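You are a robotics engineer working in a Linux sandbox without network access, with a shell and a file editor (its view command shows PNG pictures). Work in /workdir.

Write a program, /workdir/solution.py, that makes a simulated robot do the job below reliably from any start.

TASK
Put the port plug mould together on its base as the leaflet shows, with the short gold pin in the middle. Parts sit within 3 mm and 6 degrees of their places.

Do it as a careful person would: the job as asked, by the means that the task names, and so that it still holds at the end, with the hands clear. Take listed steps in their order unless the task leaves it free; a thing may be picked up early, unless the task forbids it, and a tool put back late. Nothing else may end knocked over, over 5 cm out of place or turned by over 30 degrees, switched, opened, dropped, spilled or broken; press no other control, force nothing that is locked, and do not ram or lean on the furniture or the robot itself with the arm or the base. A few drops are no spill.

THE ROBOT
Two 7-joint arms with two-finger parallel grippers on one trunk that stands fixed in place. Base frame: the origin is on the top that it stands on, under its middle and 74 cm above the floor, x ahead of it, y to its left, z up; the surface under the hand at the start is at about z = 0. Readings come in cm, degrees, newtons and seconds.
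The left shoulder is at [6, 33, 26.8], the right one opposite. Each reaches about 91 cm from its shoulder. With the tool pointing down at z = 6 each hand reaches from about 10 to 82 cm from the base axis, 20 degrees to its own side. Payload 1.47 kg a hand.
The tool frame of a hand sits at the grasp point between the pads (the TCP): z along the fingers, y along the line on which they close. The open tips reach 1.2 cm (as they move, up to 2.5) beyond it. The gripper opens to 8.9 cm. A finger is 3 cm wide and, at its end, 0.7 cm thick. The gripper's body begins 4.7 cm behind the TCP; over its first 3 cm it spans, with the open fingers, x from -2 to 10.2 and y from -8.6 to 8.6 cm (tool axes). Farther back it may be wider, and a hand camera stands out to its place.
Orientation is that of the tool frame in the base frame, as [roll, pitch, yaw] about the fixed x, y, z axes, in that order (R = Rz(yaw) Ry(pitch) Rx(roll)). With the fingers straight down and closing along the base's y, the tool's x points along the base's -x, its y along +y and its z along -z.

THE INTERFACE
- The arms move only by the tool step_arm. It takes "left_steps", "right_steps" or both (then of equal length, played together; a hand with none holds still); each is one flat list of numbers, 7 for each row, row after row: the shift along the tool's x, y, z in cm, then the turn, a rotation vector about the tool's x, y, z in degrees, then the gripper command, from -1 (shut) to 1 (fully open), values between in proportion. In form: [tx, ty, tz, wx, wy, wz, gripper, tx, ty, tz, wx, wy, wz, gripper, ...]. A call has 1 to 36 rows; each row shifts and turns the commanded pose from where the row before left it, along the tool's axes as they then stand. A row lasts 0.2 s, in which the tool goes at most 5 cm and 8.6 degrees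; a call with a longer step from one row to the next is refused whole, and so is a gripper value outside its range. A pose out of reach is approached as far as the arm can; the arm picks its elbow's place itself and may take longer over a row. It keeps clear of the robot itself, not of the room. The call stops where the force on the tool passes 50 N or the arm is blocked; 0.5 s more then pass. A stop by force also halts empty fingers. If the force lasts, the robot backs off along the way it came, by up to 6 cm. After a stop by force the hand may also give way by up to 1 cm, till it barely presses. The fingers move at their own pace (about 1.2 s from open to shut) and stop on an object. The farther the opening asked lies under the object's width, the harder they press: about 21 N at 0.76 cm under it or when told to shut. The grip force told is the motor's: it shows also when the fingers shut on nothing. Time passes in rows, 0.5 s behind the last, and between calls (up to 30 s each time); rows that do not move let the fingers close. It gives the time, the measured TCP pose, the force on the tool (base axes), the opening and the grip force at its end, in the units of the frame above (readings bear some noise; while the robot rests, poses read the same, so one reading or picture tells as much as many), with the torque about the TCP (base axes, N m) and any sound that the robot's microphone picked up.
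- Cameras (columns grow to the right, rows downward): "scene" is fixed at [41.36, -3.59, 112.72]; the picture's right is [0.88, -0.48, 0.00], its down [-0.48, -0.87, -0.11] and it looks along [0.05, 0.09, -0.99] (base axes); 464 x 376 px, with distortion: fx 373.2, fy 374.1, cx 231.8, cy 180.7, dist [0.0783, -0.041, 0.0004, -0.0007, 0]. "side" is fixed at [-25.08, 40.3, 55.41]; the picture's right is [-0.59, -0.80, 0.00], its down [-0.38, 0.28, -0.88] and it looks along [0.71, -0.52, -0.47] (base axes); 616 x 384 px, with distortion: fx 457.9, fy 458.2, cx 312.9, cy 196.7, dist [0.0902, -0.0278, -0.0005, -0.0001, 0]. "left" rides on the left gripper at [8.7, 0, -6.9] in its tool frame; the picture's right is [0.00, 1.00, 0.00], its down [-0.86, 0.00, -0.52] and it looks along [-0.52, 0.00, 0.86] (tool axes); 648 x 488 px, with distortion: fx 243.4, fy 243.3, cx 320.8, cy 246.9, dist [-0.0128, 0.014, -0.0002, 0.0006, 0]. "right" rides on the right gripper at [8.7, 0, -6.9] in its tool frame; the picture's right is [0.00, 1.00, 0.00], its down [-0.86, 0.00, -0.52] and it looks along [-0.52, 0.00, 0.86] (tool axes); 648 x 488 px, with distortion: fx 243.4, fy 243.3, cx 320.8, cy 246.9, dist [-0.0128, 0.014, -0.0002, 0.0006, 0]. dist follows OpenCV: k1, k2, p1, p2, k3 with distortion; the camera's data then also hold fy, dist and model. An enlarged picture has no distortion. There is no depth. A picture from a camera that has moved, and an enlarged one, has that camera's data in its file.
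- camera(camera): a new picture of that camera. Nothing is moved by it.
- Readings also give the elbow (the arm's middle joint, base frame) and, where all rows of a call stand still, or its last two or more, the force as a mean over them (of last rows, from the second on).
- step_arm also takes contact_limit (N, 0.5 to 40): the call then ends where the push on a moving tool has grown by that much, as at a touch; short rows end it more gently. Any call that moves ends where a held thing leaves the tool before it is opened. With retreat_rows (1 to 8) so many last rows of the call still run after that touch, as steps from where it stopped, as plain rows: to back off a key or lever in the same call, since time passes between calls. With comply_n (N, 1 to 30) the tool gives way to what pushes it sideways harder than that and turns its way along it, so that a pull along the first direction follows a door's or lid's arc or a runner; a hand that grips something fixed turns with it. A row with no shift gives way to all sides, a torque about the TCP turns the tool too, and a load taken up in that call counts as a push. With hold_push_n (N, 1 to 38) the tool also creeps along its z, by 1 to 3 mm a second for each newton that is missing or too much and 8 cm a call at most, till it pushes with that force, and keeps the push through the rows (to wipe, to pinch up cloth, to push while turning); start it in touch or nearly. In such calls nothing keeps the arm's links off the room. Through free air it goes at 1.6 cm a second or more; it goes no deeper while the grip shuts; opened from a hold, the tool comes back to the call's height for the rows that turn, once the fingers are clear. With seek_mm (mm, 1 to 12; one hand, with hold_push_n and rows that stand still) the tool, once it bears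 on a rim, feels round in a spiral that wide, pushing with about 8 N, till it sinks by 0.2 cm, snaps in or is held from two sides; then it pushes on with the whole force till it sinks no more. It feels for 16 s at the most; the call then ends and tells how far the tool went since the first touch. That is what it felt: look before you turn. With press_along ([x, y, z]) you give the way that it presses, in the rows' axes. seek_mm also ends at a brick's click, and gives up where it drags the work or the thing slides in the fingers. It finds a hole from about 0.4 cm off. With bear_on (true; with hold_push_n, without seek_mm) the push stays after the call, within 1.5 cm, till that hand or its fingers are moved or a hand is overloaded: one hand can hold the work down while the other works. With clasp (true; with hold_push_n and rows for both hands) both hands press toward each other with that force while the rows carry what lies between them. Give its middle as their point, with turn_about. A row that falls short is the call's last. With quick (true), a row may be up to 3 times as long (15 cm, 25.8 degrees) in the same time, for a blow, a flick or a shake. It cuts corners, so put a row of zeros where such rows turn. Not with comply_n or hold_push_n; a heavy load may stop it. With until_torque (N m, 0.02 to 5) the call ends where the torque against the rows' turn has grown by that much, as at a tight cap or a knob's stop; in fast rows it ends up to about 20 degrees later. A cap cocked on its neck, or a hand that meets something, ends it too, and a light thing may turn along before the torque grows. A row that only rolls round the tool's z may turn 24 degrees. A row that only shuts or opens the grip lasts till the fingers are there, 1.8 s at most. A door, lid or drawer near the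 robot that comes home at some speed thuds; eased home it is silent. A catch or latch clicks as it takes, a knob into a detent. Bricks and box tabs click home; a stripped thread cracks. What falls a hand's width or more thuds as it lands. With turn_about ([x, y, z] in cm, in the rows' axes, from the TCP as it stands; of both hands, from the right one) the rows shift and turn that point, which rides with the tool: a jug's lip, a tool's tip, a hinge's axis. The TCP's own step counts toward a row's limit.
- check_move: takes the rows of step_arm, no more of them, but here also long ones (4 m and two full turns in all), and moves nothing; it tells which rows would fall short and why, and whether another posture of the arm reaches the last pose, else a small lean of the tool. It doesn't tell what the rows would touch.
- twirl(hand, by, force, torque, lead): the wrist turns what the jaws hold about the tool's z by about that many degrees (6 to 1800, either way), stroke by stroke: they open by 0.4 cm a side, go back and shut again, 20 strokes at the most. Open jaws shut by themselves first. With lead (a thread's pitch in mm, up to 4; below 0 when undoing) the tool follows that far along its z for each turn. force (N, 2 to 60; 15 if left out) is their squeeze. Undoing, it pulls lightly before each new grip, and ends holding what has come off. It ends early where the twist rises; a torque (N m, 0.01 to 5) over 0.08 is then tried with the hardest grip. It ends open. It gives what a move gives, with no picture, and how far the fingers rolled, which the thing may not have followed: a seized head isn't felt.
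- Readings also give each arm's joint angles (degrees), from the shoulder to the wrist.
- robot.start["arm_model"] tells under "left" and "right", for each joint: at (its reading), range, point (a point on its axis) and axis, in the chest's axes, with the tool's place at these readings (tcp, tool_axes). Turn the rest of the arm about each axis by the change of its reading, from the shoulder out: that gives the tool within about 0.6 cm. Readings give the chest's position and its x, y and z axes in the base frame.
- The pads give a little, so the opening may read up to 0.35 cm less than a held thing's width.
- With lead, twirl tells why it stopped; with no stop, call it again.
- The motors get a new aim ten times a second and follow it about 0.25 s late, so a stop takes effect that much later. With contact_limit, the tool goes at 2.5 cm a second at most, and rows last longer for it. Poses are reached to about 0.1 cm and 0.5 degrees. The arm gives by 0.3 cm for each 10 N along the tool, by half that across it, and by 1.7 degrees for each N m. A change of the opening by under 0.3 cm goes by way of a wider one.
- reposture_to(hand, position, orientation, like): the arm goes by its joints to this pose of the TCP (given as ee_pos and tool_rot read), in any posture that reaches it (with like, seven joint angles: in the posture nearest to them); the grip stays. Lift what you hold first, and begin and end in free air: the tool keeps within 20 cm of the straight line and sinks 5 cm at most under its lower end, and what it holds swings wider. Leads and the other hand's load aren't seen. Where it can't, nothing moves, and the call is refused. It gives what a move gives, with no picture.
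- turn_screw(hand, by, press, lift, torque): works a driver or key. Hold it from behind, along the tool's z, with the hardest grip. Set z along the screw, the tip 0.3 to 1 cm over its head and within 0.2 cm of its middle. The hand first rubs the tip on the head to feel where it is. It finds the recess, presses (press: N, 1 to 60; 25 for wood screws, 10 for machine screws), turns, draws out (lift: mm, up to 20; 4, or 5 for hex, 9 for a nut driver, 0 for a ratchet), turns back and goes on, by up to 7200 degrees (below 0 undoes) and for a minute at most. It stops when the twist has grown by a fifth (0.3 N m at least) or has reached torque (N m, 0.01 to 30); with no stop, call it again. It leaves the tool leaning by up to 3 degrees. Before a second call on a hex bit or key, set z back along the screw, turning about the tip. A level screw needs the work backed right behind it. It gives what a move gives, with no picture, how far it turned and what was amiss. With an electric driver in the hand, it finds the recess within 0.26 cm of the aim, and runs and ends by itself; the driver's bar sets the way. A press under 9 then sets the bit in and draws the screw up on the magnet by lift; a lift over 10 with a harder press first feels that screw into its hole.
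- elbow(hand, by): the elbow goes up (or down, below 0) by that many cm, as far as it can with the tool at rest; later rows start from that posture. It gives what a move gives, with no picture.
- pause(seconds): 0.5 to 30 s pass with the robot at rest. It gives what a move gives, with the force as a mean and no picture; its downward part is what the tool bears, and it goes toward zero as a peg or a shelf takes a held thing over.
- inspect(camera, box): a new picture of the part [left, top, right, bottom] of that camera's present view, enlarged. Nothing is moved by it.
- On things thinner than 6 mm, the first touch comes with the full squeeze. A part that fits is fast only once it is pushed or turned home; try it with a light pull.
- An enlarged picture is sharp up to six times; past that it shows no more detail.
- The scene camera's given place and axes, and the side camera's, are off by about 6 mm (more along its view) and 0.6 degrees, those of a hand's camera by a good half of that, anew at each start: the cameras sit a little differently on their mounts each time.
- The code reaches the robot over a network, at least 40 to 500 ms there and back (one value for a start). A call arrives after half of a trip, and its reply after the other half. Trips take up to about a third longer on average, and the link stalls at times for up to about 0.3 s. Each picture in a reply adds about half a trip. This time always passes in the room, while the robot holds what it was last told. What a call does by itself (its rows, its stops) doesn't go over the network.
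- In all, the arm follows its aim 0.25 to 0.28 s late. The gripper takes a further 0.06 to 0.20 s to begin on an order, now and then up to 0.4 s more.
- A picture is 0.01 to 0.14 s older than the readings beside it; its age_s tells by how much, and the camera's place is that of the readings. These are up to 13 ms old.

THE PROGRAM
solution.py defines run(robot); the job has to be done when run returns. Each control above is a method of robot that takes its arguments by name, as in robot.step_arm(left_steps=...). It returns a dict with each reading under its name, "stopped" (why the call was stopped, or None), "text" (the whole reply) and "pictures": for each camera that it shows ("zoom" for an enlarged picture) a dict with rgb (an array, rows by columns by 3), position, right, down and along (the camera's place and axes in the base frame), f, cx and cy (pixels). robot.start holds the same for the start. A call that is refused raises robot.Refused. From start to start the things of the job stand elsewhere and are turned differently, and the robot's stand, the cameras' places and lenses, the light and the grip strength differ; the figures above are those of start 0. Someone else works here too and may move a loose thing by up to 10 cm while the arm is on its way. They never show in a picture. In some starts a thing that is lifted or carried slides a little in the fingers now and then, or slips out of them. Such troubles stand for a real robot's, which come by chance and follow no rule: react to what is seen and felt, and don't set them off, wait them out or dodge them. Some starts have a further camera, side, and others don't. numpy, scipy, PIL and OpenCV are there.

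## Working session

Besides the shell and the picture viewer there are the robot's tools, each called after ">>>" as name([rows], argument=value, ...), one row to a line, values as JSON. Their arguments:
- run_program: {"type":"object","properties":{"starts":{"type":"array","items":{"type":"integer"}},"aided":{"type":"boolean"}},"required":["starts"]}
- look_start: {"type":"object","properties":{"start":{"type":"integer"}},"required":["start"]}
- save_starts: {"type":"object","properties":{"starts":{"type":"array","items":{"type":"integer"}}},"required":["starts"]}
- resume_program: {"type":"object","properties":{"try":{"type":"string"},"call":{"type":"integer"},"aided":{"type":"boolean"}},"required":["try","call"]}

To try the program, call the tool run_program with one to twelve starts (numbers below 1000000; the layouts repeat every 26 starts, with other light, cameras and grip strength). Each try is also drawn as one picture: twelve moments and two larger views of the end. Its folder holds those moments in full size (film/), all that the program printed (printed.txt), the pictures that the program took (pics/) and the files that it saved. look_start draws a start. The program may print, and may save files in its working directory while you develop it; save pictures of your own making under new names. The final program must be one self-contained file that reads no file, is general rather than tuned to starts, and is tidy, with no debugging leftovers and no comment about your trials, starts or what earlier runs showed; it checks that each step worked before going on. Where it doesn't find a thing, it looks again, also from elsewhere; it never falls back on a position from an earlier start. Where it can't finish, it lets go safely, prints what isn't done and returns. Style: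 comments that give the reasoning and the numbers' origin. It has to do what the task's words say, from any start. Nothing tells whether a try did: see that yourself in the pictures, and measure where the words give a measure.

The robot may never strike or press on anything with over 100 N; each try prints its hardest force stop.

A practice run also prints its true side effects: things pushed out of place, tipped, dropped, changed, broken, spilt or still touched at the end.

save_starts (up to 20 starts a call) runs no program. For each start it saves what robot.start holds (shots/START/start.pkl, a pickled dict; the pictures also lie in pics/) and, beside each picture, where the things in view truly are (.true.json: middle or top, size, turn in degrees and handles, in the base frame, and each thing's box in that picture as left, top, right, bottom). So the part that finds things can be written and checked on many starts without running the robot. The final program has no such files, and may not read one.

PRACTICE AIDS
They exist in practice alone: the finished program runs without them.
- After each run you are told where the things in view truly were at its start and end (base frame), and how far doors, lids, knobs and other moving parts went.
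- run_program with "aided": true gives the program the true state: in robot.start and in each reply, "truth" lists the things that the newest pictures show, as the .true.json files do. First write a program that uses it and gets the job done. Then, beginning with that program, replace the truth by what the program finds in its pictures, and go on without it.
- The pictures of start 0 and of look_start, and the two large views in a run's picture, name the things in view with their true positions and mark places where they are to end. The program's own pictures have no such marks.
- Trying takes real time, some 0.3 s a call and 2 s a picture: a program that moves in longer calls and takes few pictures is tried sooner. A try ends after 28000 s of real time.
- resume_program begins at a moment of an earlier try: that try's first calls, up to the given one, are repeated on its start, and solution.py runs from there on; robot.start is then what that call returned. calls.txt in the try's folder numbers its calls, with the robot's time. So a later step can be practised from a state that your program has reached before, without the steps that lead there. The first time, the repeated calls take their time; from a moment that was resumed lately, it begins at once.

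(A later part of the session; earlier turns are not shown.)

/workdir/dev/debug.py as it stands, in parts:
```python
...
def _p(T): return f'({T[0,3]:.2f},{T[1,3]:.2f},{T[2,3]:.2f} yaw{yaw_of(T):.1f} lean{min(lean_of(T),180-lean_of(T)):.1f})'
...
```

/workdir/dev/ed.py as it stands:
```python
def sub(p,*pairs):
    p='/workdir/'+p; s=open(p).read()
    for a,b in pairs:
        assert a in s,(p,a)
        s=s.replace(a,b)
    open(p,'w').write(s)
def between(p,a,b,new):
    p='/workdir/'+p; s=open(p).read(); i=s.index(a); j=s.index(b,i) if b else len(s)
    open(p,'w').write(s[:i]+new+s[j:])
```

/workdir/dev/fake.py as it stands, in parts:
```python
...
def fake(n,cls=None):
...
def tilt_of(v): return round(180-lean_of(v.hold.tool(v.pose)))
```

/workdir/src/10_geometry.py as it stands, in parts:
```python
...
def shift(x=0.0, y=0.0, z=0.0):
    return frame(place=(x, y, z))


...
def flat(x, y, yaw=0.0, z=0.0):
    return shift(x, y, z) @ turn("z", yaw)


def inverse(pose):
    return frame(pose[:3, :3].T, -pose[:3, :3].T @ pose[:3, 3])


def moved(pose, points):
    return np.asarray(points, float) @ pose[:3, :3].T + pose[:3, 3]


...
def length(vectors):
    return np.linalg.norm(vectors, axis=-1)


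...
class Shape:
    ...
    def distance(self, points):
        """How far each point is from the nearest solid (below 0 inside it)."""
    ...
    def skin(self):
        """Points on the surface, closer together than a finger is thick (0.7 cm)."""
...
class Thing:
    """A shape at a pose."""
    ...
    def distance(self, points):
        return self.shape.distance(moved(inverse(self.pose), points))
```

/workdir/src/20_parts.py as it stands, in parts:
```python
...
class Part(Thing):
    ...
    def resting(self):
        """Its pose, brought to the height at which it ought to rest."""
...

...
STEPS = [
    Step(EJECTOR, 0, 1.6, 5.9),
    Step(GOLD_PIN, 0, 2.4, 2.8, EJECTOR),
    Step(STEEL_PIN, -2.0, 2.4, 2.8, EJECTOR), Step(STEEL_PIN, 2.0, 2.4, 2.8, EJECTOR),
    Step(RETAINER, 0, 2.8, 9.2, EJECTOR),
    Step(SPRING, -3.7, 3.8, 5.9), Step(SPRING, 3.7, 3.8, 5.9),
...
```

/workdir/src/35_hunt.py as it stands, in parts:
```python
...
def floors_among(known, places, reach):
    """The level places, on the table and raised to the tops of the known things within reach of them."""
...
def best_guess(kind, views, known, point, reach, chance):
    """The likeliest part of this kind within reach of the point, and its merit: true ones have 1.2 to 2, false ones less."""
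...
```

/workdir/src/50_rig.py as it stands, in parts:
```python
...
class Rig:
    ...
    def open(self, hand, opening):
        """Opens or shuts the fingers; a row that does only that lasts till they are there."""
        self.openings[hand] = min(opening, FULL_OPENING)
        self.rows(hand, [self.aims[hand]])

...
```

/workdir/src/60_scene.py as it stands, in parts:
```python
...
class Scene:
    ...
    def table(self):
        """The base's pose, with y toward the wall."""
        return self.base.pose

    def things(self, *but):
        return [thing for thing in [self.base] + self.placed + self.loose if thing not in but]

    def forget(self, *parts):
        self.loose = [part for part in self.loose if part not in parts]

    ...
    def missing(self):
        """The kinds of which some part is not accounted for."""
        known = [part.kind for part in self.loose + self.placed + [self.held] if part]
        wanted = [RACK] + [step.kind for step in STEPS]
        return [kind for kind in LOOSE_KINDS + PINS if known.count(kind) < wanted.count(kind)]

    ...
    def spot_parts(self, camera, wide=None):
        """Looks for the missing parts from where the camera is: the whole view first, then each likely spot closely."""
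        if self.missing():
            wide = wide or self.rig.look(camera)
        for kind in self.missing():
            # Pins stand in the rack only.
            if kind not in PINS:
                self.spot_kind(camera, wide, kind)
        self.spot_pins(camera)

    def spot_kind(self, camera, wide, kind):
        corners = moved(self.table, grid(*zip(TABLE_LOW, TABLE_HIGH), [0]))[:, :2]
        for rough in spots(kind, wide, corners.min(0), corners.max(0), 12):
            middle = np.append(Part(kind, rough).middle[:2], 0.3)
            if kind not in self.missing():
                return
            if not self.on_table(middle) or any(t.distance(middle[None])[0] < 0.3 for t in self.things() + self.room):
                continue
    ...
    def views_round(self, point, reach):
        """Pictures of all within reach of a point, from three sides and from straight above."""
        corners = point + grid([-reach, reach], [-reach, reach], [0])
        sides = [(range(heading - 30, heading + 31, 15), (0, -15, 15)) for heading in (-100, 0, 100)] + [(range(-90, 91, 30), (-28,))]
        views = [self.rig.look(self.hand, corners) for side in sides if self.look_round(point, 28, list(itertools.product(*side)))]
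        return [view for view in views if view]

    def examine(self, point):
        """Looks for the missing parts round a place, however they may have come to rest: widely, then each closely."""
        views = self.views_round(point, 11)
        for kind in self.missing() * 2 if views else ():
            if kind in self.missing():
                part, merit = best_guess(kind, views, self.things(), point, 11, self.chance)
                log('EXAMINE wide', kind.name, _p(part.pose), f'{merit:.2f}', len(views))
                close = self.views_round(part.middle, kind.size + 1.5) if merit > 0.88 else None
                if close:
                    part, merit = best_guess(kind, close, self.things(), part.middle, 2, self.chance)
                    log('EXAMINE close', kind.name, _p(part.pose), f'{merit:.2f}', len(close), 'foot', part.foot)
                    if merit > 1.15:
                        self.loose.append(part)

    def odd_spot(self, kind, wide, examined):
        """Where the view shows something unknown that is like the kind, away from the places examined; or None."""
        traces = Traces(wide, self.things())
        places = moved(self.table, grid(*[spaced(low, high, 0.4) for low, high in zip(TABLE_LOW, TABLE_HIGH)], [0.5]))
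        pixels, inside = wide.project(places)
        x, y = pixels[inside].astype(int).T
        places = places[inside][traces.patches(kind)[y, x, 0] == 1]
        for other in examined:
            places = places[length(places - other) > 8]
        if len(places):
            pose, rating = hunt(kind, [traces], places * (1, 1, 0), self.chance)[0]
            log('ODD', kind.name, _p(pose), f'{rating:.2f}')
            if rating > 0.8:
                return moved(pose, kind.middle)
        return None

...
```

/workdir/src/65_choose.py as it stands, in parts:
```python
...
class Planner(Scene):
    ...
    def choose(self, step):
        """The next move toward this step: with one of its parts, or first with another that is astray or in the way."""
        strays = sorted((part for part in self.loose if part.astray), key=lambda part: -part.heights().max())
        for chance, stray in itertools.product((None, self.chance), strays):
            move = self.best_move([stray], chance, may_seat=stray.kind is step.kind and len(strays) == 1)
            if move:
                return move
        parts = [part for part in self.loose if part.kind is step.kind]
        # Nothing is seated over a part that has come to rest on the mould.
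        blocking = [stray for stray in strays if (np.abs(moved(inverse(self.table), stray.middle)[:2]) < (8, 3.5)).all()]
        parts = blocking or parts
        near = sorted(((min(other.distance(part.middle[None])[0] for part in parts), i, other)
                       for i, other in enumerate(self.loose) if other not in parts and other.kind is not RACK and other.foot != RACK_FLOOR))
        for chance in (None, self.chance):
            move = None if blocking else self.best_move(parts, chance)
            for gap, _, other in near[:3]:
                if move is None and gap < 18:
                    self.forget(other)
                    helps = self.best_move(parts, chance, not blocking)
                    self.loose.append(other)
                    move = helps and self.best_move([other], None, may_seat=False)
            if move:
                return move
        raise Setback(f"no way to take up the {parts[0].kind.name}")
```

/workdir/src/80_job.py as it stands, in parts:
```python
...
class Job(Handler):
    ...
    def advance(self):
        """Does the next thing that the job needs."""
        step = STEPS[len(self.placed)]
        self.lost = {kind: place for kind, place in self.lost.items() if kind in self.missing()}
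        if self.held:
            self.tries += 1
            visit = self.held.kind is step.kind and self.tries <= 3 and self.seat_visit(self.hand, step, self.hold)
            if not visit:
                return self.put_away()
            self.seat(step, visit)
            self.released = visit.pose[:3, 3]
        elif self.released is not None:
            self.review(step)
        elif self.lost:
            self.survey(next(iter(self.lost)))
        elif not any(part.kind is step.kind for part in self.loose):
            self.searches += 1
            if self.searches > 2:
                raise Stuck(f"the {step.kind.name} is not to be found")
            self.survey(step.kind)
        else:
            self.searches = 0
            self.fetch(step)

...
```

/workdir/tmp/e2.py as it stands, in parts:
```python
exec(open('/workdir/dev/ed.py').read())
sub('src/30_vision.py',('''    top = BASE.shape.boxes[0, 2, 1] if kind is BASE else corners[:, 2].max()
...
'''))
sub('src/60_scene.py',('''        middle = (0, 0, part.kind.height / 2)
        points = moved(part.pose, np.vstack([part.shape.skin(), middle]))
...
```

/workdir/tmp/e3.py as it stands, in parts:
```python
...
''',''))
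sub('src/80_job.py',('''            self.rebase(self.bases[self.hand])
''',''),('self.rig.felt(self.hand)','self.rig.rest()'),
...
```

```bash
cd /workdir; cat > tmp/e.py <<'EOF'
exec(open('/workdir/dev/ed.py').read())
between('src/60_scene.py','        for kind in self.missing() * 2','    def odd_spot','''        for kind in self.missing():
            while views and kind in self.missing():
                part, merit = best_guess(kind, views, self.things(), point, 11, self.chance)
                log('EXAMINE wide', kind.name, _p(part.pose), f'{merit:.2f}', len(views))
                close = merit > 0.88 and self.views_round(part.middle, kind.size + 1.5)
                if close:
                    part, merit = best_guess(kind, close, self.things(), part.middle, 2, self.chance)
                    log('EXAMINE close', kind.name, _p(part.pose), f'{merit:.2f}', len(close), 'foot', part.foot)
                if not close or merit < 1.15:
                    break
                self.loose.append(part)

''')
sub('src/65_choose.py',('''for part in self.loose if part.astray), key''','''for part in self.loose if part.astray and part.kind is not RACK), key'''))
sub('src/80_job.py',('self.searches > 2','self.searches > 1'))
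EOF
python3 tmp/e.py
cat > tmp/t55.py <<'EOF'
exec(open('/workdir/dev/fake.py').read())
def log(*a): pass
def scenario(seed):
    rng=np.random.default_rng(seed); n=int(rng.integers(26)); s=fake(n); k=int(rng.choice([1,2,3,5,6,7,8,10,11,14]))
    for step in STEPS[:k]:
        s.forget([p for p in s.loose if p.kind is step.kind][0]); s.placed.append(Part(step.kind,s.table@shift(step.x,0,step.foot),step.foot))
    kind=STEPS[k].kind; p=[p for p in s.loose if p.kind is kind][0]; s.forget(p)
    for _ in range(500):
        t=rng.uniform(0.1,1.3); c=p.middle+(s.table[:3,3]-p.middle)*min(t,1); c=c*(1,1,0)+np.append(rng.normal(size=2)*4,0)
        rest=int(rng.integers(1,len(kind.rests))) if rng.random()<0.85 else 0
        fl=floors_among(s.things(),c[None],0.01)[:,2]; z=rng.choice(fl[fl<11.1] if k<13 else fl)
        q=Part(kind,flat(*c[:2],rng.uniform(0,360),z)@kind.rests[rest],z); sk=moved(q.pose,kind.shape.skin())
        if min(t.distance(sk).min() for t in s.things()+s.room)>-0.02 and length(c[:2])>9: break
    s.loose.append(q); s.hand='right'
    return s,n,k,q
def play(s,k):
    txt=''; step=STEPS[k]
    for other in [p for p in s.loose if p.kind is step.kind][:-1]: s.forget(other); s.room=s.room+[Thing(other.shape,other.pose)]; s.placed_=0
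    for i in range(8):
        t1=time.process_time()
        try: m=s.choose(step)
        except Setback: return txt+f' NONE {time.process_time()-t1:.0f}s'
        part,up=m.part,m.up; h=up.hand; what='drag' if m.way is not None else 'put' if m.down else 'seat'
        txt+=f' <{what} {"" if part.kind is step.kind else part.kind.name} {h[0]} t{tilt_of(up)} w{up.hold.width:.1f}'+(f' r{Part(part.kind,m.down.pose).rest} t{tilt_of(m.down)}' if m.down else '')+f' {time.process_time()-t1:.0f}s>'
        s.hand=h
        if what=='seat': return txt
        s.forget(part); s.loose.append(Part(part.kind,Part(part.kind,m.down.pose).resting()))
    return txt+' LOOP'
if __name__=='__main__':
  for seed in range(int(sys.argv[1]),int(sys.argv[2])):
    s,n,k,q=scenario(seed); l=moved(inverse(s.table),q.middle)
    print(seed,f'L{n} k{k} {q.kind.name} r{q.rest} ({l[0]:.1f},{l[1]:.1f}) z{q.foot:.1f}',play(s,k),flush=True)
EOF
export OMP_NUM_THREADS=1; (timeout 500 python3 tmp/t55.py 0 30 > tmp/o1.txt 2>&1 & timeout 500 python3 tmp/t55.py 30 60 > tmp/o2.txt 2>&1; wait); cat tmp/o1.txt tmp/o2.txt
```

```text
0 L22 k8 spacer block r1 (-5.8,-7.9) z0.0  <put  l t60 w5.6 r0 t30 1s> <seat  l t0 w5.6 0s>
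1 L12 k7 spacer block r1 (14.3,-8.2) z0.0  <put  r t60 w5.6 r0 t30 1s> <seat  r t0 w5.6 0s>
2 L21 k3 ejector pin r1 (13.2,7.7) z4.0  <put  r t60 w0.8 r0 t33 0s> <seat  r t0 w0.8 0s>
3 L21 k1 gold pin r0 (6.1,-6.2) z0.0  <seat  r t0 w0.8 1s>
4 L18 k14 sprue bush r0 (7.9,-9.7) z0.0  <seat  r t0 w2.6 1s>
5 L17 k11 core insert r1 (-0.8,6.9) z0.0  <put  r t9 w2.0 r1 t9 2s> <put  r t60 w1.7 r0 t39 1s> <seat  r t0 w1.7 0s>
6 L11 k7 spacer block r2 (25.3,-7.5) z0.0  <put  r t30 w2.6 r0 t60 1s> <seat  r t0 w5.6 0s>
7 L24 k8 spacer block r0 (23.1,4.4) z4.0  <seat  r t0 w5.6 0s>
8 L18 k5 spring r1 (17.4,4.1) z0.0  <put  r t30 w1.5 r0 t60 1s> <seat  l t0 w1.5 0s>
9 L10 k11 core insert r2 (14.0,-5.0) z0.0  <put  r t60 w2.0 r1 t21 1s> <put  r t60 w1.7 r0 t39 1s> <seat  r t0 w1.7 0s>
10 L20 k14 sprue bush r1 (16.3,-12.0) z0.0  <put  r t30 w2.6 r0 t49 1s> <seat  r t0 w2.6 1s>
11 L3 k2 ejector pin r1 (16.2,8.7) z0.0  <put  r t60 w0.8 r0 t33 1s> <seat  r t0 w0.8 0s>
12 L15 k3 ejector pin r1 (13.7,0.4) z0.0  NONE 8s
13 L23 k11 core insert r2 (-3.8,-0.3) z8.0  <put  r t60 w2.0 r1 t21 1s> <put  r t60 w1.7 r0 t39 1s> <seat  r t0 w1.7 0s>
14 L3 k11 core insert r1 (4.0,6.3) z0.0  <put  r t0 w1.7 r1 t0 1s> <put  r t60 w1.7 r0 t39 1s> <seat  r t0 w1.7 1s>
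15 L24 k8 spacer block r1 (9.9,-8.2) z0.0  <put  r t0 w5.6 r1 t0 3s> <put  r t30 w5.6 r0 t60 1s> <seat  r t0 w5.6 0s>
16 L14 k7 spacer block r1 (19.3,0.8) z0.0  <put  r t60 w5.6 r0 t30 1s> <seat  r t0 w5.6 0s>
17 L19 k11 core insert r1 (16.1,-8.2) z0.0  <put  r t60 w1.7 r0 t39 1s> <seat  r t0 w1.7 0s>
18 L23 k5 spring r1 (-3.2,8.6) z0.0  <put  l t60 w1.5 r0 t30 1s> <seat  l t0 w1.5 0s>
19 L15 k6 spring r1 (16.1,-3.8) z0.0  <put  r t60 w1.5 r0 t30 1s> <seat  r t0 w1.5 0s>
20 L23 k3 ejector pin r1 (18.5,14.3) z4.0  <put  r t60 w0.8 r0 t33 1s> <seat  r t0 w0.8 0s>
21 L7 k10 core insert r2 (-4.2,6.6) z0.0  <put  r t60 w2.0 r1 t21 1s> <put  r t60 w1.7 r0 t39 1s> <seat  r t0 w1.7 0s>
22 L20 k5 spring r1 (24.4,-6.5) z0.0  <put  r t30 w1.5 r0 t60 1s> <seat  r t0 w1.5 0s>
23 L0 k8 spacer block r2 (0.0,10.9) z0.0  <put  r t60 w2.6 r0 t30 1s> <seat  r t0 w5.6 0s>
24 L9 k5 spring r1 (17.9,-0.1) z0.0  <put  r t30 w1.5 r0 t60 1s> <seat  r t0 w1.5 0s>
25 L13 k2 ejector pin r1 (23.2,12.7) z0.0  <put  r t30 w0.8 r0 t63 0s> <seat  r t0 w0.8 0s>
26 L22 k6 spring r1 (14.9,4.6) z0.0  <put  r t0 w2.2 r1 t0 2s> <put  r t60 w1.5 r0 t30 1s> <seat  r t0 w1.5 0s>
27 L0 k8 spacer block r0 (-4.9,11.1) z0.0  <seat  r t0 w5.6 1s>
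28 L17 k11 core insert r2 (-1.6,1.8) z8.0  <put  r t60 w2.0 r1 t21 1s> <put  r t60 w1.7 r0 t39 1s> <seat  r t0 w1.7 1s>
29 L24 k1 gold pin r1 (11.9,-3.3) z0.0  <put  r t0 w0.8 r1 t0 3s> <put  l t60 w0.8 r0 t34 1s> <seat  l t0 w0.8 0s>
30 L2 k3 ejector pin r0 (11.3,2.2) z0.0  <seat  r t0 w0.8 0s>
31 L14 k14 sprue bush r2 (22.6,-10.4) z0.0  <put  r t60 w1.2 r1 t41 1s> <put  r t30 w2.6 r0 t49 1s> <seat  r t0 w2.6 0s>
32 L22 k2 ejector pin r1 (14.1,12.6) z4.0  <put  r t60 w0.8 r0 t33 1s> <seat  r t0 w0.8 0s>
33 L22 k6 spring r1 (-2.5,-7.4) z0.0  <put  l t60 w1.5 r0 t30 1s> <seat  l t0 w1.5 0s>
34 L1 k1 gold pin r1 (21.0,8.8) z0.0  <put  r t25 w0.8 r1 t25 1s> <put  r t60 w0.8 r0 t34 1s> <seat  r t0 w0.8 0s>
35 L2 k5 spring r1 (11.4,-1.0) z4.6  <put  r t0 w1.5 r1 t0 2s> <put  r t60 w1.5 r0 t30 1s> <seat  r t0 w1.5 2s>
36 L9 k2 ejector pin r1 (6.9,6.5) z0.0  NONE 10s
37 L4 k10 core insert r2 (3.7,-6.2) z0.0  <put  r t60 w2.0 r1 t21 1s> <put  r t60 w1.7 r0 t39 1s> <seat  r t0 w1.7 1s>
38 L6 k6 spring r0 (17.2,-0.9) z0.0  <seat  r t22 w1.5 3s>
39 L25 k7 spacer block r1 (2.8,-10.2) z0.0  <put  l t60 w5.6 r0 t30 1s> <seat  l t0 w5.6 0s>
40 L14 k10 core insert r2 (6.3,1.7) z8.0  <put  r t60 w2.0 r1 t21 1s> <put  r t60 w1.7 r0 t39 0s> <seat  r t0 w1.7 0s>
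41 L17 k14 sprue bush r1 (7.0,7.3) z0.0  <put  r t25 w1.2 r1 t25 2s> <put  r t60 w2.6 r0 t19 1s> <seat  r t0 w2.6 1s>
42 L2 k10 core insert r2 (10.0,6.1) z0.0  NONE 88s
43 L13 k8 spacer block r2 (13.7,6.8) z0.0  <put  l t50 w2.6 r0 t40 1s> <seat  l t0 w5.6 0s>
44 L17 k2 ejector pin r1 (16.8,6.9) z0.0  <put  r t25 w0.8 r1 t25 1s> <put  r t60 w0.8 r0 t33 1s> <seat  r t0 w0.8 0s>
45 L24 k7 spacer block r1 (20.5,15.6) z0.0  <put  r t30 w5.6 r0 t60 1s> <seat  r t0 w5.6 0s>
46 L13 k14 sprue bush r0 (17.5,11.3) z0.0  <seat  r t0 w2.6 1s>
47 L2 k10 core insert r0 (-7.6,-7.7) z0.0  <seat  r t0 w1.7 1s>
48 L3 k5 spring r1 (14.7,-0.3) z0.0  <put  r t60 w1.5 r0 t30 1s> <seat  r t0 w1.5 1s>
49 L1 k5 spring r1 (6.8,-6.1) z0.0  <put  r t45 w2.2 r1 t45 2s> <put  l t60 w1.5 r0 t30 1s> <seat  l t0 w1.5 1s>
50 L20 k10 core insert r0 (-0.1,2.8) z3.8  NONE 64s
51 L9 k14 sprue bush r2 (22.1,-5.7) z0.0  <put  r t60 w1.2 r1 t41 1s> <put  r t60 w2.6 r0 t19 1s> <seat  r t0 w2.6 1s>
52 L25 k8 spacer block r0 (38.4,4.4) z0.0  <seat  l t0 w5.6 0s>
53 L19 k1 gold pin r1 (11.8,7.2) z0.0  <put  r t30 w0.8 r0 t64 1s> <seat  r t0 w0.8 0s>
54 L8 k3 ejector pin r1 (12.2,7.5) z0.0  <put  r t60 w0.8 r0 t33 0s> <seat  r t0 w0.8 0s>
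55 L25 k11 core insert r2 (-3.3,-7.6) z0.0  <put  r t60 w2.0 r1 t21 1s> <put  r t60 w1.7 r0 t39 1s> <seat  r t0 w1.7 0s>
56 L9 k10 core insert r1 (23.4,-14.4) z0.0  <put  r t0 w1.7 r1 t0 1s> <put  r t60 w1.7 r0 t39 1s> <seat  r t0 w1.7 0s>
57 L1 k8 spacer block r2 (17.6,1.2) z0.0  <put  r t60 w2.6 r0 t30 1s> <seat  r t0 w5.6 0s>
58 L13 k5 spring r0 (4.8,-9.7) z0.0  <seat  r t0 w1.5 1s>
59 L20 k7 spacer block r1 (-0.1,13.6) z0.0  <put  l t60 w5.6 r0 t30 1s> <seat  l t0 w5.6 0s>
```

```bash
cd /workdir; wc -l src/*.py dev/*.py; cat dev/build.py
```

```text
   213 src/10_geometry.py
   189 src/20_parts.py
   131 src/25_body.py
   321 src/30_vision.py
   174 src/35_hunt.py
   352 src/40_plan.py
   158 src/50_rig.py
   302 src/60_scene.py
   168 src/65_choose.py
   236 src/70_hands.py
   137 src/80_job.py
     4 dev/build.py
    68 dev/debug.py
     9 dev/ed.py
     8 dev/exp1.py
    28 dev/exp2.py
    14 dev/exp3.py
    28 dev/exp4.py
    35 dev/exp5.py
    29 dev/exp6.py
    20 dev/exp7.py
    46 dev/exp8.py
    21 dev/fake.py
    33 dev/fit0.py
    33 dev/kin0.py
    79 dev/lib.py
   102 dev/meas.py
    65 dev/mini.py
  3003 total
import glob,sys
src=''.join(open(f).read() for f in sorted(glob.glob('/workdir/src/[0-9]*.py')))
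for t in sys.argv[1:]: src+='\n\n'+open(f'/workdir/dev/{t}.py').read()
compile(src,'s','exec'); open('/workdir/solution.py','w').write(src); print(len(src.splitlines()),'lines')
```

```bash
cd /workdir; cat src/00*.py src/10_geometry.py src/20_parts.py
```

```text
import contextlib
import functools
import itertools
import math

import cv2
import numpy as np
from scipy.spatial.transform import Rotation


# ---------------------------------------------------------------------------
# Poses: 4 x 4 matrices in the robot's base frame, in cm and degrees
# ---------------------------------------------------------------------------

def frame(rotation=None, place=(0, 0, 0)):
    pose = np.eye(4)
    if rotation is not None:
        pose[:3, :3] = rotation
    pose[:3, 3] = place
    return pose


def shift(x=0.0, y=0.0, z=0.0):
    return frame(place=(x, y, z))


def turn(axis, degrees):
    i = "xyz".index(axis)
    j, k = (i + 1) % 3, (i + 2) % 3
    pose = np.eye(4)
    pose[j, j] = pose[k, k] = math.cos(math.radians(degrees))
    pose[k, j] = math.sin(math.radians(degrees))
    pose[j, k] = -pose[k, j]
    return pose


def flat(x, y, yaw=0.0, z=0.0):
    return shift(x, y, z) @ turn("z", yaw)


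def inverse(pose):
    return frame(pose[:3, :3].T, -pose[:3, :3].T @ pose[:3, 3])


def moved(pose, points):
    return np.asarray(points, float) @ pose[:3, :3].T + pose[:3, 3]


def nudged(pose, step, pivot):
    """The pose shifted by step[:3] and turned by step[3:] (radians) about the pivot."""
    spin = cv2.Rodrigues(np.array(step[3:], float))[0]
    return frame(spin, pivot + step[:3] - spin @ pivot) @ pose


def twist(rotation):
    """Rotation vector in degrees."""
    return Rotation.from_matrix(rotation[..., :3, :3]).as_rotvec(degrees=True)


def yaw_of(pose):
    return math.degrees(math.atan2(pose[1, 0], pose[0, 0]))


def lean_of(pose):
    return math.degrees(math.acos(np.clip(pose[2, 2], -1, 1)))


def wrapped(degrees, period=360):
    return (degrees + period / 2) % period - period / 2


def length(vectors):
    return np.linalg.norm(vectors, axis=-1)


def grid(*axes):
    return np.stack(np.meshgrid(*axes, indexing="ij"), -1).reshape(-1, len(axes))


def spaced(low, high, step):
    return np.linspace(low, high, int(math.ceil((high - low) / step)) + 1)


def cross(a, b):
    """np.cross, without its overhead on small arrays."""
    i, j = [1, 2, 0], [2, 0, 1]
    return a[..., i] * b[..., j] - a[..., j] * b[..., i]


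class Shape:
    """Solids that hide and block things, and the edges that show on them.

    boxes: x0, x1, y0, y1, z0, z1     rods: x, y, radius, z0, z1
    balls: x, y, z, radius            rims: x, y, radius, z (circles that show)
    hoops: radius, z, the wire's radius (rings of round wire about the z axis, which show but hide nothing)
    """

    def __init__(self, boxes=(), rods=(), balls=(), rims=(), hoops=()):
        self.boxes = np.array(boxes, float).reshape(-1, 3, 2)
        self.rods = np.array(rods, float).reshape(-1, 5)
        self.balls = np.array(balls, float).reshape(-1, 4)
        self.rims, self.hoops = list(rims), list(hoops)
        self._creases = self._corners = self._skin = None

    @staticmethod
    def _along(a, b, count):
        a, b = np.array(a, float), np.array(b, float)
        share = (np.arange(count)[:, None] + 1) / (count + 1)
        return np.hstack([a + share * (b - a), np.tile((b - a) / length(b - a), (count, 1))])

    @staticmethod
    def _round(x, y, radius, z):
        t = np.linspace(0, 2 * np.pi, 16 if radius < 0.6 else 32, endpoint=False)
        c, s, zero = np.cos(t), np.sin(t), 0 * t
        return np.column_stack([x + radius * c, y + radius * s, z + zero, -s, c, zero])

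    def edges(self, eye):
        """Points on the edges, seen from the eye, and the edges' directions there."""
        if self._creases is None:
            lines = [(a, b) for box in self.boxes for a, b in itertools.combinations(grid(*box), 2) if np.sum(a != b) == 1]
            self._creases = [self._along(a, b, int(np.clip(2.5 * math.dist(a, b), 3, 30))) for a, b in lines]
            self._creases += [self._round(*rim) for rim in self.rims]
        parts = list(self._creases)
        for radius, z, wire in self.hoops:
            core = self._round(0, 0, radius, z)
            aside = cross(core[:, 3:], eye - core[:, :3])
            aside = np.hstack([wire * aside / length(aside)[:, None], 0 * aside])
            parts += [core + aside, core - aside]
        for x, y, radius, z0, z1 in self.rods:
            away = math.hypot(eye[0] - x, eye[1] - y)
            # A very short rod stands for a chamfer, which has no straight sides.
            if away > 2 * radius and z1 - z0 > 0.35:
                toward, side = math.atan2(eye[1] - y, eye[0] - x), math.acos(radius / away)
                for t in (toward + side, toward - side):
                    at = (x + radius * math.cos(t), y + radius * math.sin(t))
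                    parts.append(self._along((*at, z0), (*at, z1), int(np.clip(4 * (z1 - z0), 3, 16))))
        parts = np.vstack(parts)
        return parts[:, :3], parts[:, 3:]

    def hides(self, points, eye, grow=0.0):
        """Which of the points lie behind or inside a solid, seen from the eye."""
        start, way = points[:, None], (eye - points)[:, None] + 1e-9
        hidden = np.zeros(len(points), bool)
        if len(self.boxes):
            a, b = (self.boxes[:, :, 0] - grow - start) / way, (self.boxes[:, :, 1] + grow - start) / way
            enter, leave = np.minimum(a, b).max(2), np.maximum(a, b).min(2)
            hidden |= (np.maximum(enter, 0) < np.minimum(leave, 1)).any(1)
        if len(self.rods):
            off, speed = start[..., :2] - self.rods[:, :2], (way[..., :2] ** 2).sum(2)
            nearest = -(off * way[..., :2]).sum(2) / speed
            half = np.sqrt(np.maximum(nearest ** 2 - ((off ** 2).sum(2) - (self.rods[:, 2] + grow) ** 2) / speed, 0))
            a = (self.rods[:, 3] - grow - start[..., 2]) / way[..., 2]
            b = (self.rods[:, 4] + grow - start[..., 2]) / way[..., 2]
            enter = np.maximum(nearest - half, np.minimum(a, b))
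            leave = np.minimum(nearest + half, np.maximum(a, b))
            hidden |= (np.maximum(enter, 0) < np.minimum(leave, 1)).any(1)
        if len(self.balls):
            off = self.balls[:, :3] - start
            share = np.clip((off * way).sum(2) / (way ** 2).sum(2), 0, 1)
            hidden |= (length(off - share[..., None] * way) < self.balls[:, 3] + grow).any(1)
        return hidden

    def distance(self, points):
        """How far each point is from the nearest solid (below 0 inside it)."""
        points = np.asarray(points)[..., None, :]
        nearest = np.full(points.shape[:-2], np.inf)
        overs = []
        if len(self.boxes):
            overs.append(np.maximum(self.boxes[:, :, 0] - points, points - self.boxes[:, :, 1]))
        if len(self.rods):
            height = np.maximum(self.rods[:, 3] - points[..., 2], points[..., 2] - self.rods[:, 4])
            overs.append(np.stack([length(points[..., :2] - self.rods[:, :2]) - self.rods[:, 2], height], -1))
        for over in overs:
            nearest = np.minimum(nearest, (length(np.maximum(over, 0)) + np.minimum(over.max(-1), 0)).min(-1))
        if len(self.balls):
            nearest = np.minimum(nearest, (length(points - self.balls[:, :3]) - self.balls[:, 3]).min(-1))
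        return nearest

    def corners(self):
        """The corners of the boxes, and twelve points round each end of each rod."""
        if self._corners is None:
            t = np.arange(12) * np.pi / 6
            self._corners = np.vstack([grid(*box) for box in self.boxes] + [
                np.column_stack([x + radius * np.cos(t), y + radius * np.sin(t), z + 0 * t])
                for x, y, radius, *ends in self.rods for z in ends])
        return self._corners

    def skin(self):
        """Points on the surface, closer together than a finger is thick (0.7 cm)."""
        if self._skin is None:
            parts = []
            for box in self.boxes:
                points = grid(*[spaced(low, high, 0.65) for low, high in box])
                parts.append(points[((points == box[:, 0]) | (points == box[:, 1])).any(1)])
            for x, y, radius, z0, z1 in self.rods:
                t, z = grid(spaced(0, 2 * np.pi, min(0.5 / radius, np.pi / 4))[1:], spaced(z0, z1, 0.65)).T
                parts.append(np.column_stack([x + radius * np.cos(t), y + radius * np.sin(t), z]))
            self._skin = np.vstack(parts)
        return self._skin


class Thing:
    """A shape at a pose."""

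    def __init__(self, shape, pose=None):
        self.shape, self.pose = shape, np.eye(4) if pose is None else pose

    def hides(self, points, eye, grow=0.0):
        back = inverse(self.pose)
        return self.shape.hides(moved(back, points), moved(back, eye), grow)

    def distance(self, points):
        return self.shape.distance(moved(inverse(self.pose), points))


# ---------------------------------------------------------------------------
# The kit. Sizes were measured on close pictures from a calibrated hand camera.
# Each thing's origin is the middle of its foot; x is the mould's long way.
# ---------------------------------------------------------------------------

# Tints as log(R/G), log(B/G), log brightness. WOOD is the table's usual one; the
# others are relative to the table's in the same picture, in light and in shade.
WOOD = np.array([0.21, -0.29])
COLOURS = {
    "wood": [(0, 0, 0), (0.03, -0.03, -0.6), (-0.06, 0.1, 0.1)],
    "dark": [(-0.19, 0.3, -1.0)],
    "grey": [(-0.19, 0.28, -0.2)],
    "white": [(-0.19, 0.26, 0.35)],
    "blue": [(-0.7, 0.77, 0), (-0.45, 0.6, 0)],
    "green": [(-0.72, -0.11, -0.3), (-0.45, 0.0, -0.2)],
    "red": [(0.76, 0.14, 0), (0.45, 0.2, 0), (0.1, 0.24, 0.1)],
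    "yellow": [(0.03, -0.7, 0), (0.03, -1.2, -0.2)],
    "copper": [(0.3, -0.3, -0.2), (0.6, -0.5, -0.6)],
}
METAL = ("dark", "grey", "white")
# How far a hand camera may sit off its given place: cm, then radians.
MOUNT_ERROR = np.array([0.3, 0.3, 0.5, 0.006, 0.006, 0.006])

PILLARS = [(x, y) for x in (-6.2, 6.2) for y in (-1.7, 1.7)]
GUIDES = [(-3.7, 0), (3.7, 0)]
CAVITIES = [(-2.0, 0), (2.0, 0)]
MIDDLE = [(0, 0)]
BASE_TOP = 1.6
PILLAR_TOP = 11.2


class Kind:
    """What a part looks like, and how it is held: across its y, by its top.

    falls are the turns (axis, degrees) after which it may come to rest; a part that flips is the same either way up.
    """

    def __init__(self, name, shape, colours, width=0.0, bite=0.0, falls=(), flips=False):
        self.name, self.shape, self.colours = name, shape, colours
        self.width = width    # between the pads
        self.bite = bite      # how far the finger tips reach down its sides
        corners = shape.corners()
        self.height = max([corners[:, 2].max()] + [z + wire for _, z, wire in shape.hoops])
        self.radius = length(corners[:, :2]).max()
        self.middle = np.array([0, 0, self.height / 2])
        self.size = length(corners - self.middle).max()
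        self.round = not len(shape.boxes)
        self.rests = [np.eye(4)]
        for axis, degrees in falls:
            # A part with a head lies aslant, with its middle as low as can be.
            tipped = [turn(axis, degrees + slant) @ shift(*-self.middle) for slant in range(-15, 16)]
            rise, rest = min(((-moved(pose, corners)[:, 2].min(), pose) for pose in tipped), key=lambda pair: pair[0])
            self.rests.append(shift(z=rise) @ rest)
        # The turns that leave it as it was.
        self.twins = np.array([shift(*self.middle) @ turn("x", flip) @ turn("z", spin) @ shift(*-self.middle)
                               for flip in (0, 180)[:1 + flips] for spin in range(0, 360, 15 if self.round else 180)])

    def next_rest(self, rest):
        """The rest that is a quarter turn nearer to standing."""
        return next(i for i, other in enumerate(self.rests) if abs(other[2, :3] @ self.rests[rest][2, :3]) < 0.5)

    def squared(self, pose):
        """The twin of a pose that is nearest to one of the rests."""
        if self.round:
            pose = pose @ turn("z", math.degrees(math.atan2(-pose[2, 1], -pose[2, 0])))
        return min(pose @ self.twins, key=lambda twin: round(Part(self, twin).slant))


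class Part(Thing):
    def __init__(self, kind, pose, foot=0.0):
        super().__init__(kind.shape, pose)
        self.kind = kind
        self.foot = foot    # the height over the table of its lowest point

    @property
    def middle(self):
        return moved(self.pose, self.kind.middle)

    @property
    def rest(self):
        """Which of its kind's rests it is nearest to; 0 is standing."""
        return int(np.argmax([rest[2, :3] @ self.pose[2, :3] for rest in self.kind.rests]))

    @property
    def slant(self):
        """By how many degrees it leans from that rest."""
        return lean_of(self.pose @ inverse(self.kind.rests[self.rest]))

    @property
    def astray(self):
        """Whether it leans on something, or rests on something other than the table or the rack's floor."""
        return self.slant > 4 or self.foot not in (0, RACK_FLOOR)

    def heights(self):
        return moved(self.pose, self.shape.corners())[:, 2]

    def resting(self):
        """Its pose, brought to the height at which it ought to rest."""
        return shift(z=self.foot - self.heights().min()) @ self.pose

    def twins(self):
        """The resting poses that are all one for this part, and in the same rest."""
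        poses = self.resting() @ self.kind.twins
        likeness = poses[:, 2, :3] @ self.kind.rests[self.rest][2, :3]
        return poses[likeness > likeness.max() - 0.02]


def holes(places, radius, z):
    return [(x, y, radius, z) for x, y in places]


def plate(name, size, colours, bores, bite, falls=(("x", 90),), flips=True):
    x, y, z = size
    rims = [rim for places, radius in bores for rim in holes(places, radius, z)]
    return Kind(name, Shape([(-x / 2, x / 2, -y / 2, y / 2, 0, z)], rims=rims), colours, y, bite, falls, flips)


def pin(name, height, colours):
    shape = Shape(rods=[(0, 0, 0.7, 0, 0.4), (0, 0, 0.4, 0.4, height - 0.3), (0, 0, 0.26, height - 0.3, height)],
                  rims=[(0, 0, 0.7, 0), (0, 0, 0.7, 0.4), (0, 0, 0.27, height)])
    return Kind(name, shape, colours, 0.8, 1.9, [("y", 90)])


# The base's edges are bevelled, so its outline shows a little lower than its top.
BASE = Kind("base", Shape(
    [(-9.94, 9.94, -4.7, 4.7, 0, 1.44)],
    rods=[(x, y, 0.49, BASE_TOP, 10.5) for x, y in PILLARS] + [(x, y, 0.39, BASE_TOP, 5.4) for x, y in GUIDES]
    + [(x, y, 0.29, PILLAR_TOP - 0.3, PILLAR_TOP) for x, y in PILLARS],
    rims=holes(PILLARS, 0.295, PILLAR_TOP) + holes(GUIDES, 0.23, 5.88)), METAL)
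RACK_HOLES = [(x, 0) for x in (-6.75, -2.25, 2.25, 6.75)]
RACK_FLOOR = 2.6
RACK = plate("pin rack", (18.05, 4.44, 4.0), ("white", "grey"), [(RACK_HOLES, 0.75)], 0, ())
# The leaflet is an A3 board that leans back over its flat foot; its origin is on its front edge.
LEAFLET = Shape([(-21, 21, 0, 30.2, -0.1, 0)])
LEAFLET_STANCE = shift(z=0.25) @ turn("x", 90 - 28.8)
LEAFLET_FOOT = Shape([(-21, 21, 0, 18.5, 0, 0.25)])
# The base is screwed to the table. In its frame, with y toward the leaflet, the top runs between
# these corners; the wall rises behind the high y, and a partition beyond the low x.
TABLE_LOW, TABLE_HIGH = np.array([-61.5, -39.4]), np.array([61.5, 49.2])

EJECTOR = plate("ejector plate", (9.4, 5.6, 1.2), ("dark", "grey"), [(GUIDES, 0.45), (CAVITIES + MIDDLE, 0.75)], 1.0)
GOLD_PIN = pin("gold pin", 5.6, ("yellow", "copper"))
STEEL_PIN = pin("ejector pin", 6.8, METAL)
RETAINER = plate("retainer plate", (9.4, 5.6, 1.0), ("blue",), [(GUIDES + CAVITIES + MIDDLE, 0.445)], 0.82)
SPRING = Kind("spring", Shape(rods=[(0, 0, 0.755, 0, 2.02)], rims=[(0, 0, 0.8, 0.16)], hoops=[(0.655, 2.1, 0.115)]),
              ("yellow",), 1.54, 1.35, [("y", 90)], flips=True)
SPACER = plate("spacer block", (2.6, 5.6, 4.6), METAL, [([(0, -1.7), (0, 1.7)], 0.57)], 1.4, [("y", 90), ("x", 90)])
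CORE = plate("core plate", (15, 5.6, 1.8), ("white", "grey"), [(PILLARS, 0.55), (MIDDLE, 0.44), (CAVITIES, 1.03)], 1.5)
INSERT = Kind("core insert", Shape(rods=[(0, 0, 1.0, 0, 0.8), (0, 0, 0.83, 0.8, 1.88), (0, 0, 0.69, 1.88, 2.0)],
                                   rims=[(0, 0, 0.455, 0), (0, 0, 0.86, 0), (0, 0, 1.0, 0.16), (0, 0, 1.0, 0.8),
                                         (0, 0, 0.7, 2.0), (0, 0, 0.455, 2.0)]),
              ("copper",), 1.66, 0.9, [("y", 90), ("y", 180)])
CAVITY = plate("cavity plate", (15, 5.6, 2.2), ("green",), [(PILLARS, 0.565), (MIDDLE, 0.665)], 1.8)
COVER = plate("cover plate", (15, 5.6, 1.2), ("red",), [(PILLARS, 0.565), (MIDDLE, 0.665)], 1.0)
BUSH = Kind("sprue bush", Shape(rods=[(0, 0, 0.6, 0, 3.4), (0, 0, 1.29, 3.4, 4.46), (0, 0, 1.14, 4.46, 4.6)],
                                rims=[(0, 0, 0.41, 0), (0, 0, 0.6, 0.2), (0, 0, 1.29, 3.4), (0, 0, 1.15, 4.6), (0, 0, 0.345, 4.6)]),
            METAL, 2.6, 1.0, [("y", 90), ("y", 180)])
RING = Kind("locating ring", Shape(rods=[(0, 0, 2.48, 0, 1.15)], rims=[(0, 0, 2.45, 0), (0, 0, 2.45, 1.15), (0, 0, 1.46, 1.15)]),
            ("dark", "grey"), 5.0, 0.95, flips=True)


class Step:
    """One part's seat: x along its host's long way, and heights over the table.

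    The host is the thing whose holes or pins say where the part must go; entry is the
    height of the part's foot at which it first meets them.
    """

    def __init__(self, kind, x, foot, entry, host=BASE):
        self.kind, self.x, self.foot, self.entry, self.host = kind, x, foot, entry, host


# The leaflet's order. The gold pin goes in before the longer two, which would stand in the fingers' way.
STEPS = [
    Step(EJECTOR, 0, 1.6, 5.9),
    Step(GOLD_PIN, 0, 2.4, 2.8, EJECTOR),
    Step(STEEL_PIN, -2.0, 2.4, 2.8, EJECTOR), Step(STEEL_PIN, 2.0, 2.4, 2.8, EJECTOR),
    Step(RETAINER, 0, 2.8, 9.2, EJECTOR),
    Step(SPRING, -3.7, 3.8, 5.9), Step(SPRING, 3.7, 3.8, 5.9),
    Step(SPACER, -6.2, 1.6, PILLAR_TOP), Step(SPACER, 6.2, 1.6, PILLAR_TOP),
    Step(CORE, 0, 6.2, PILLAR_TOP),
    Step(INSERT, -2.0, 7.2, 9.2, CORE), Step(INSERT, 2.0, 7.2, 9.2, CORE),
    Step(CAVITY, 0, 8.0, PILLAR_TOP),
    Step(COVER, 0, 10.2, PILLAR_TOP),
    Step(BUSH, 0, 8.0, 11.4, COVER),
    Step(RING, 0, 11.4, 12.6, BUSH),
]cat: 'src/00*.py': No such file or directory
```

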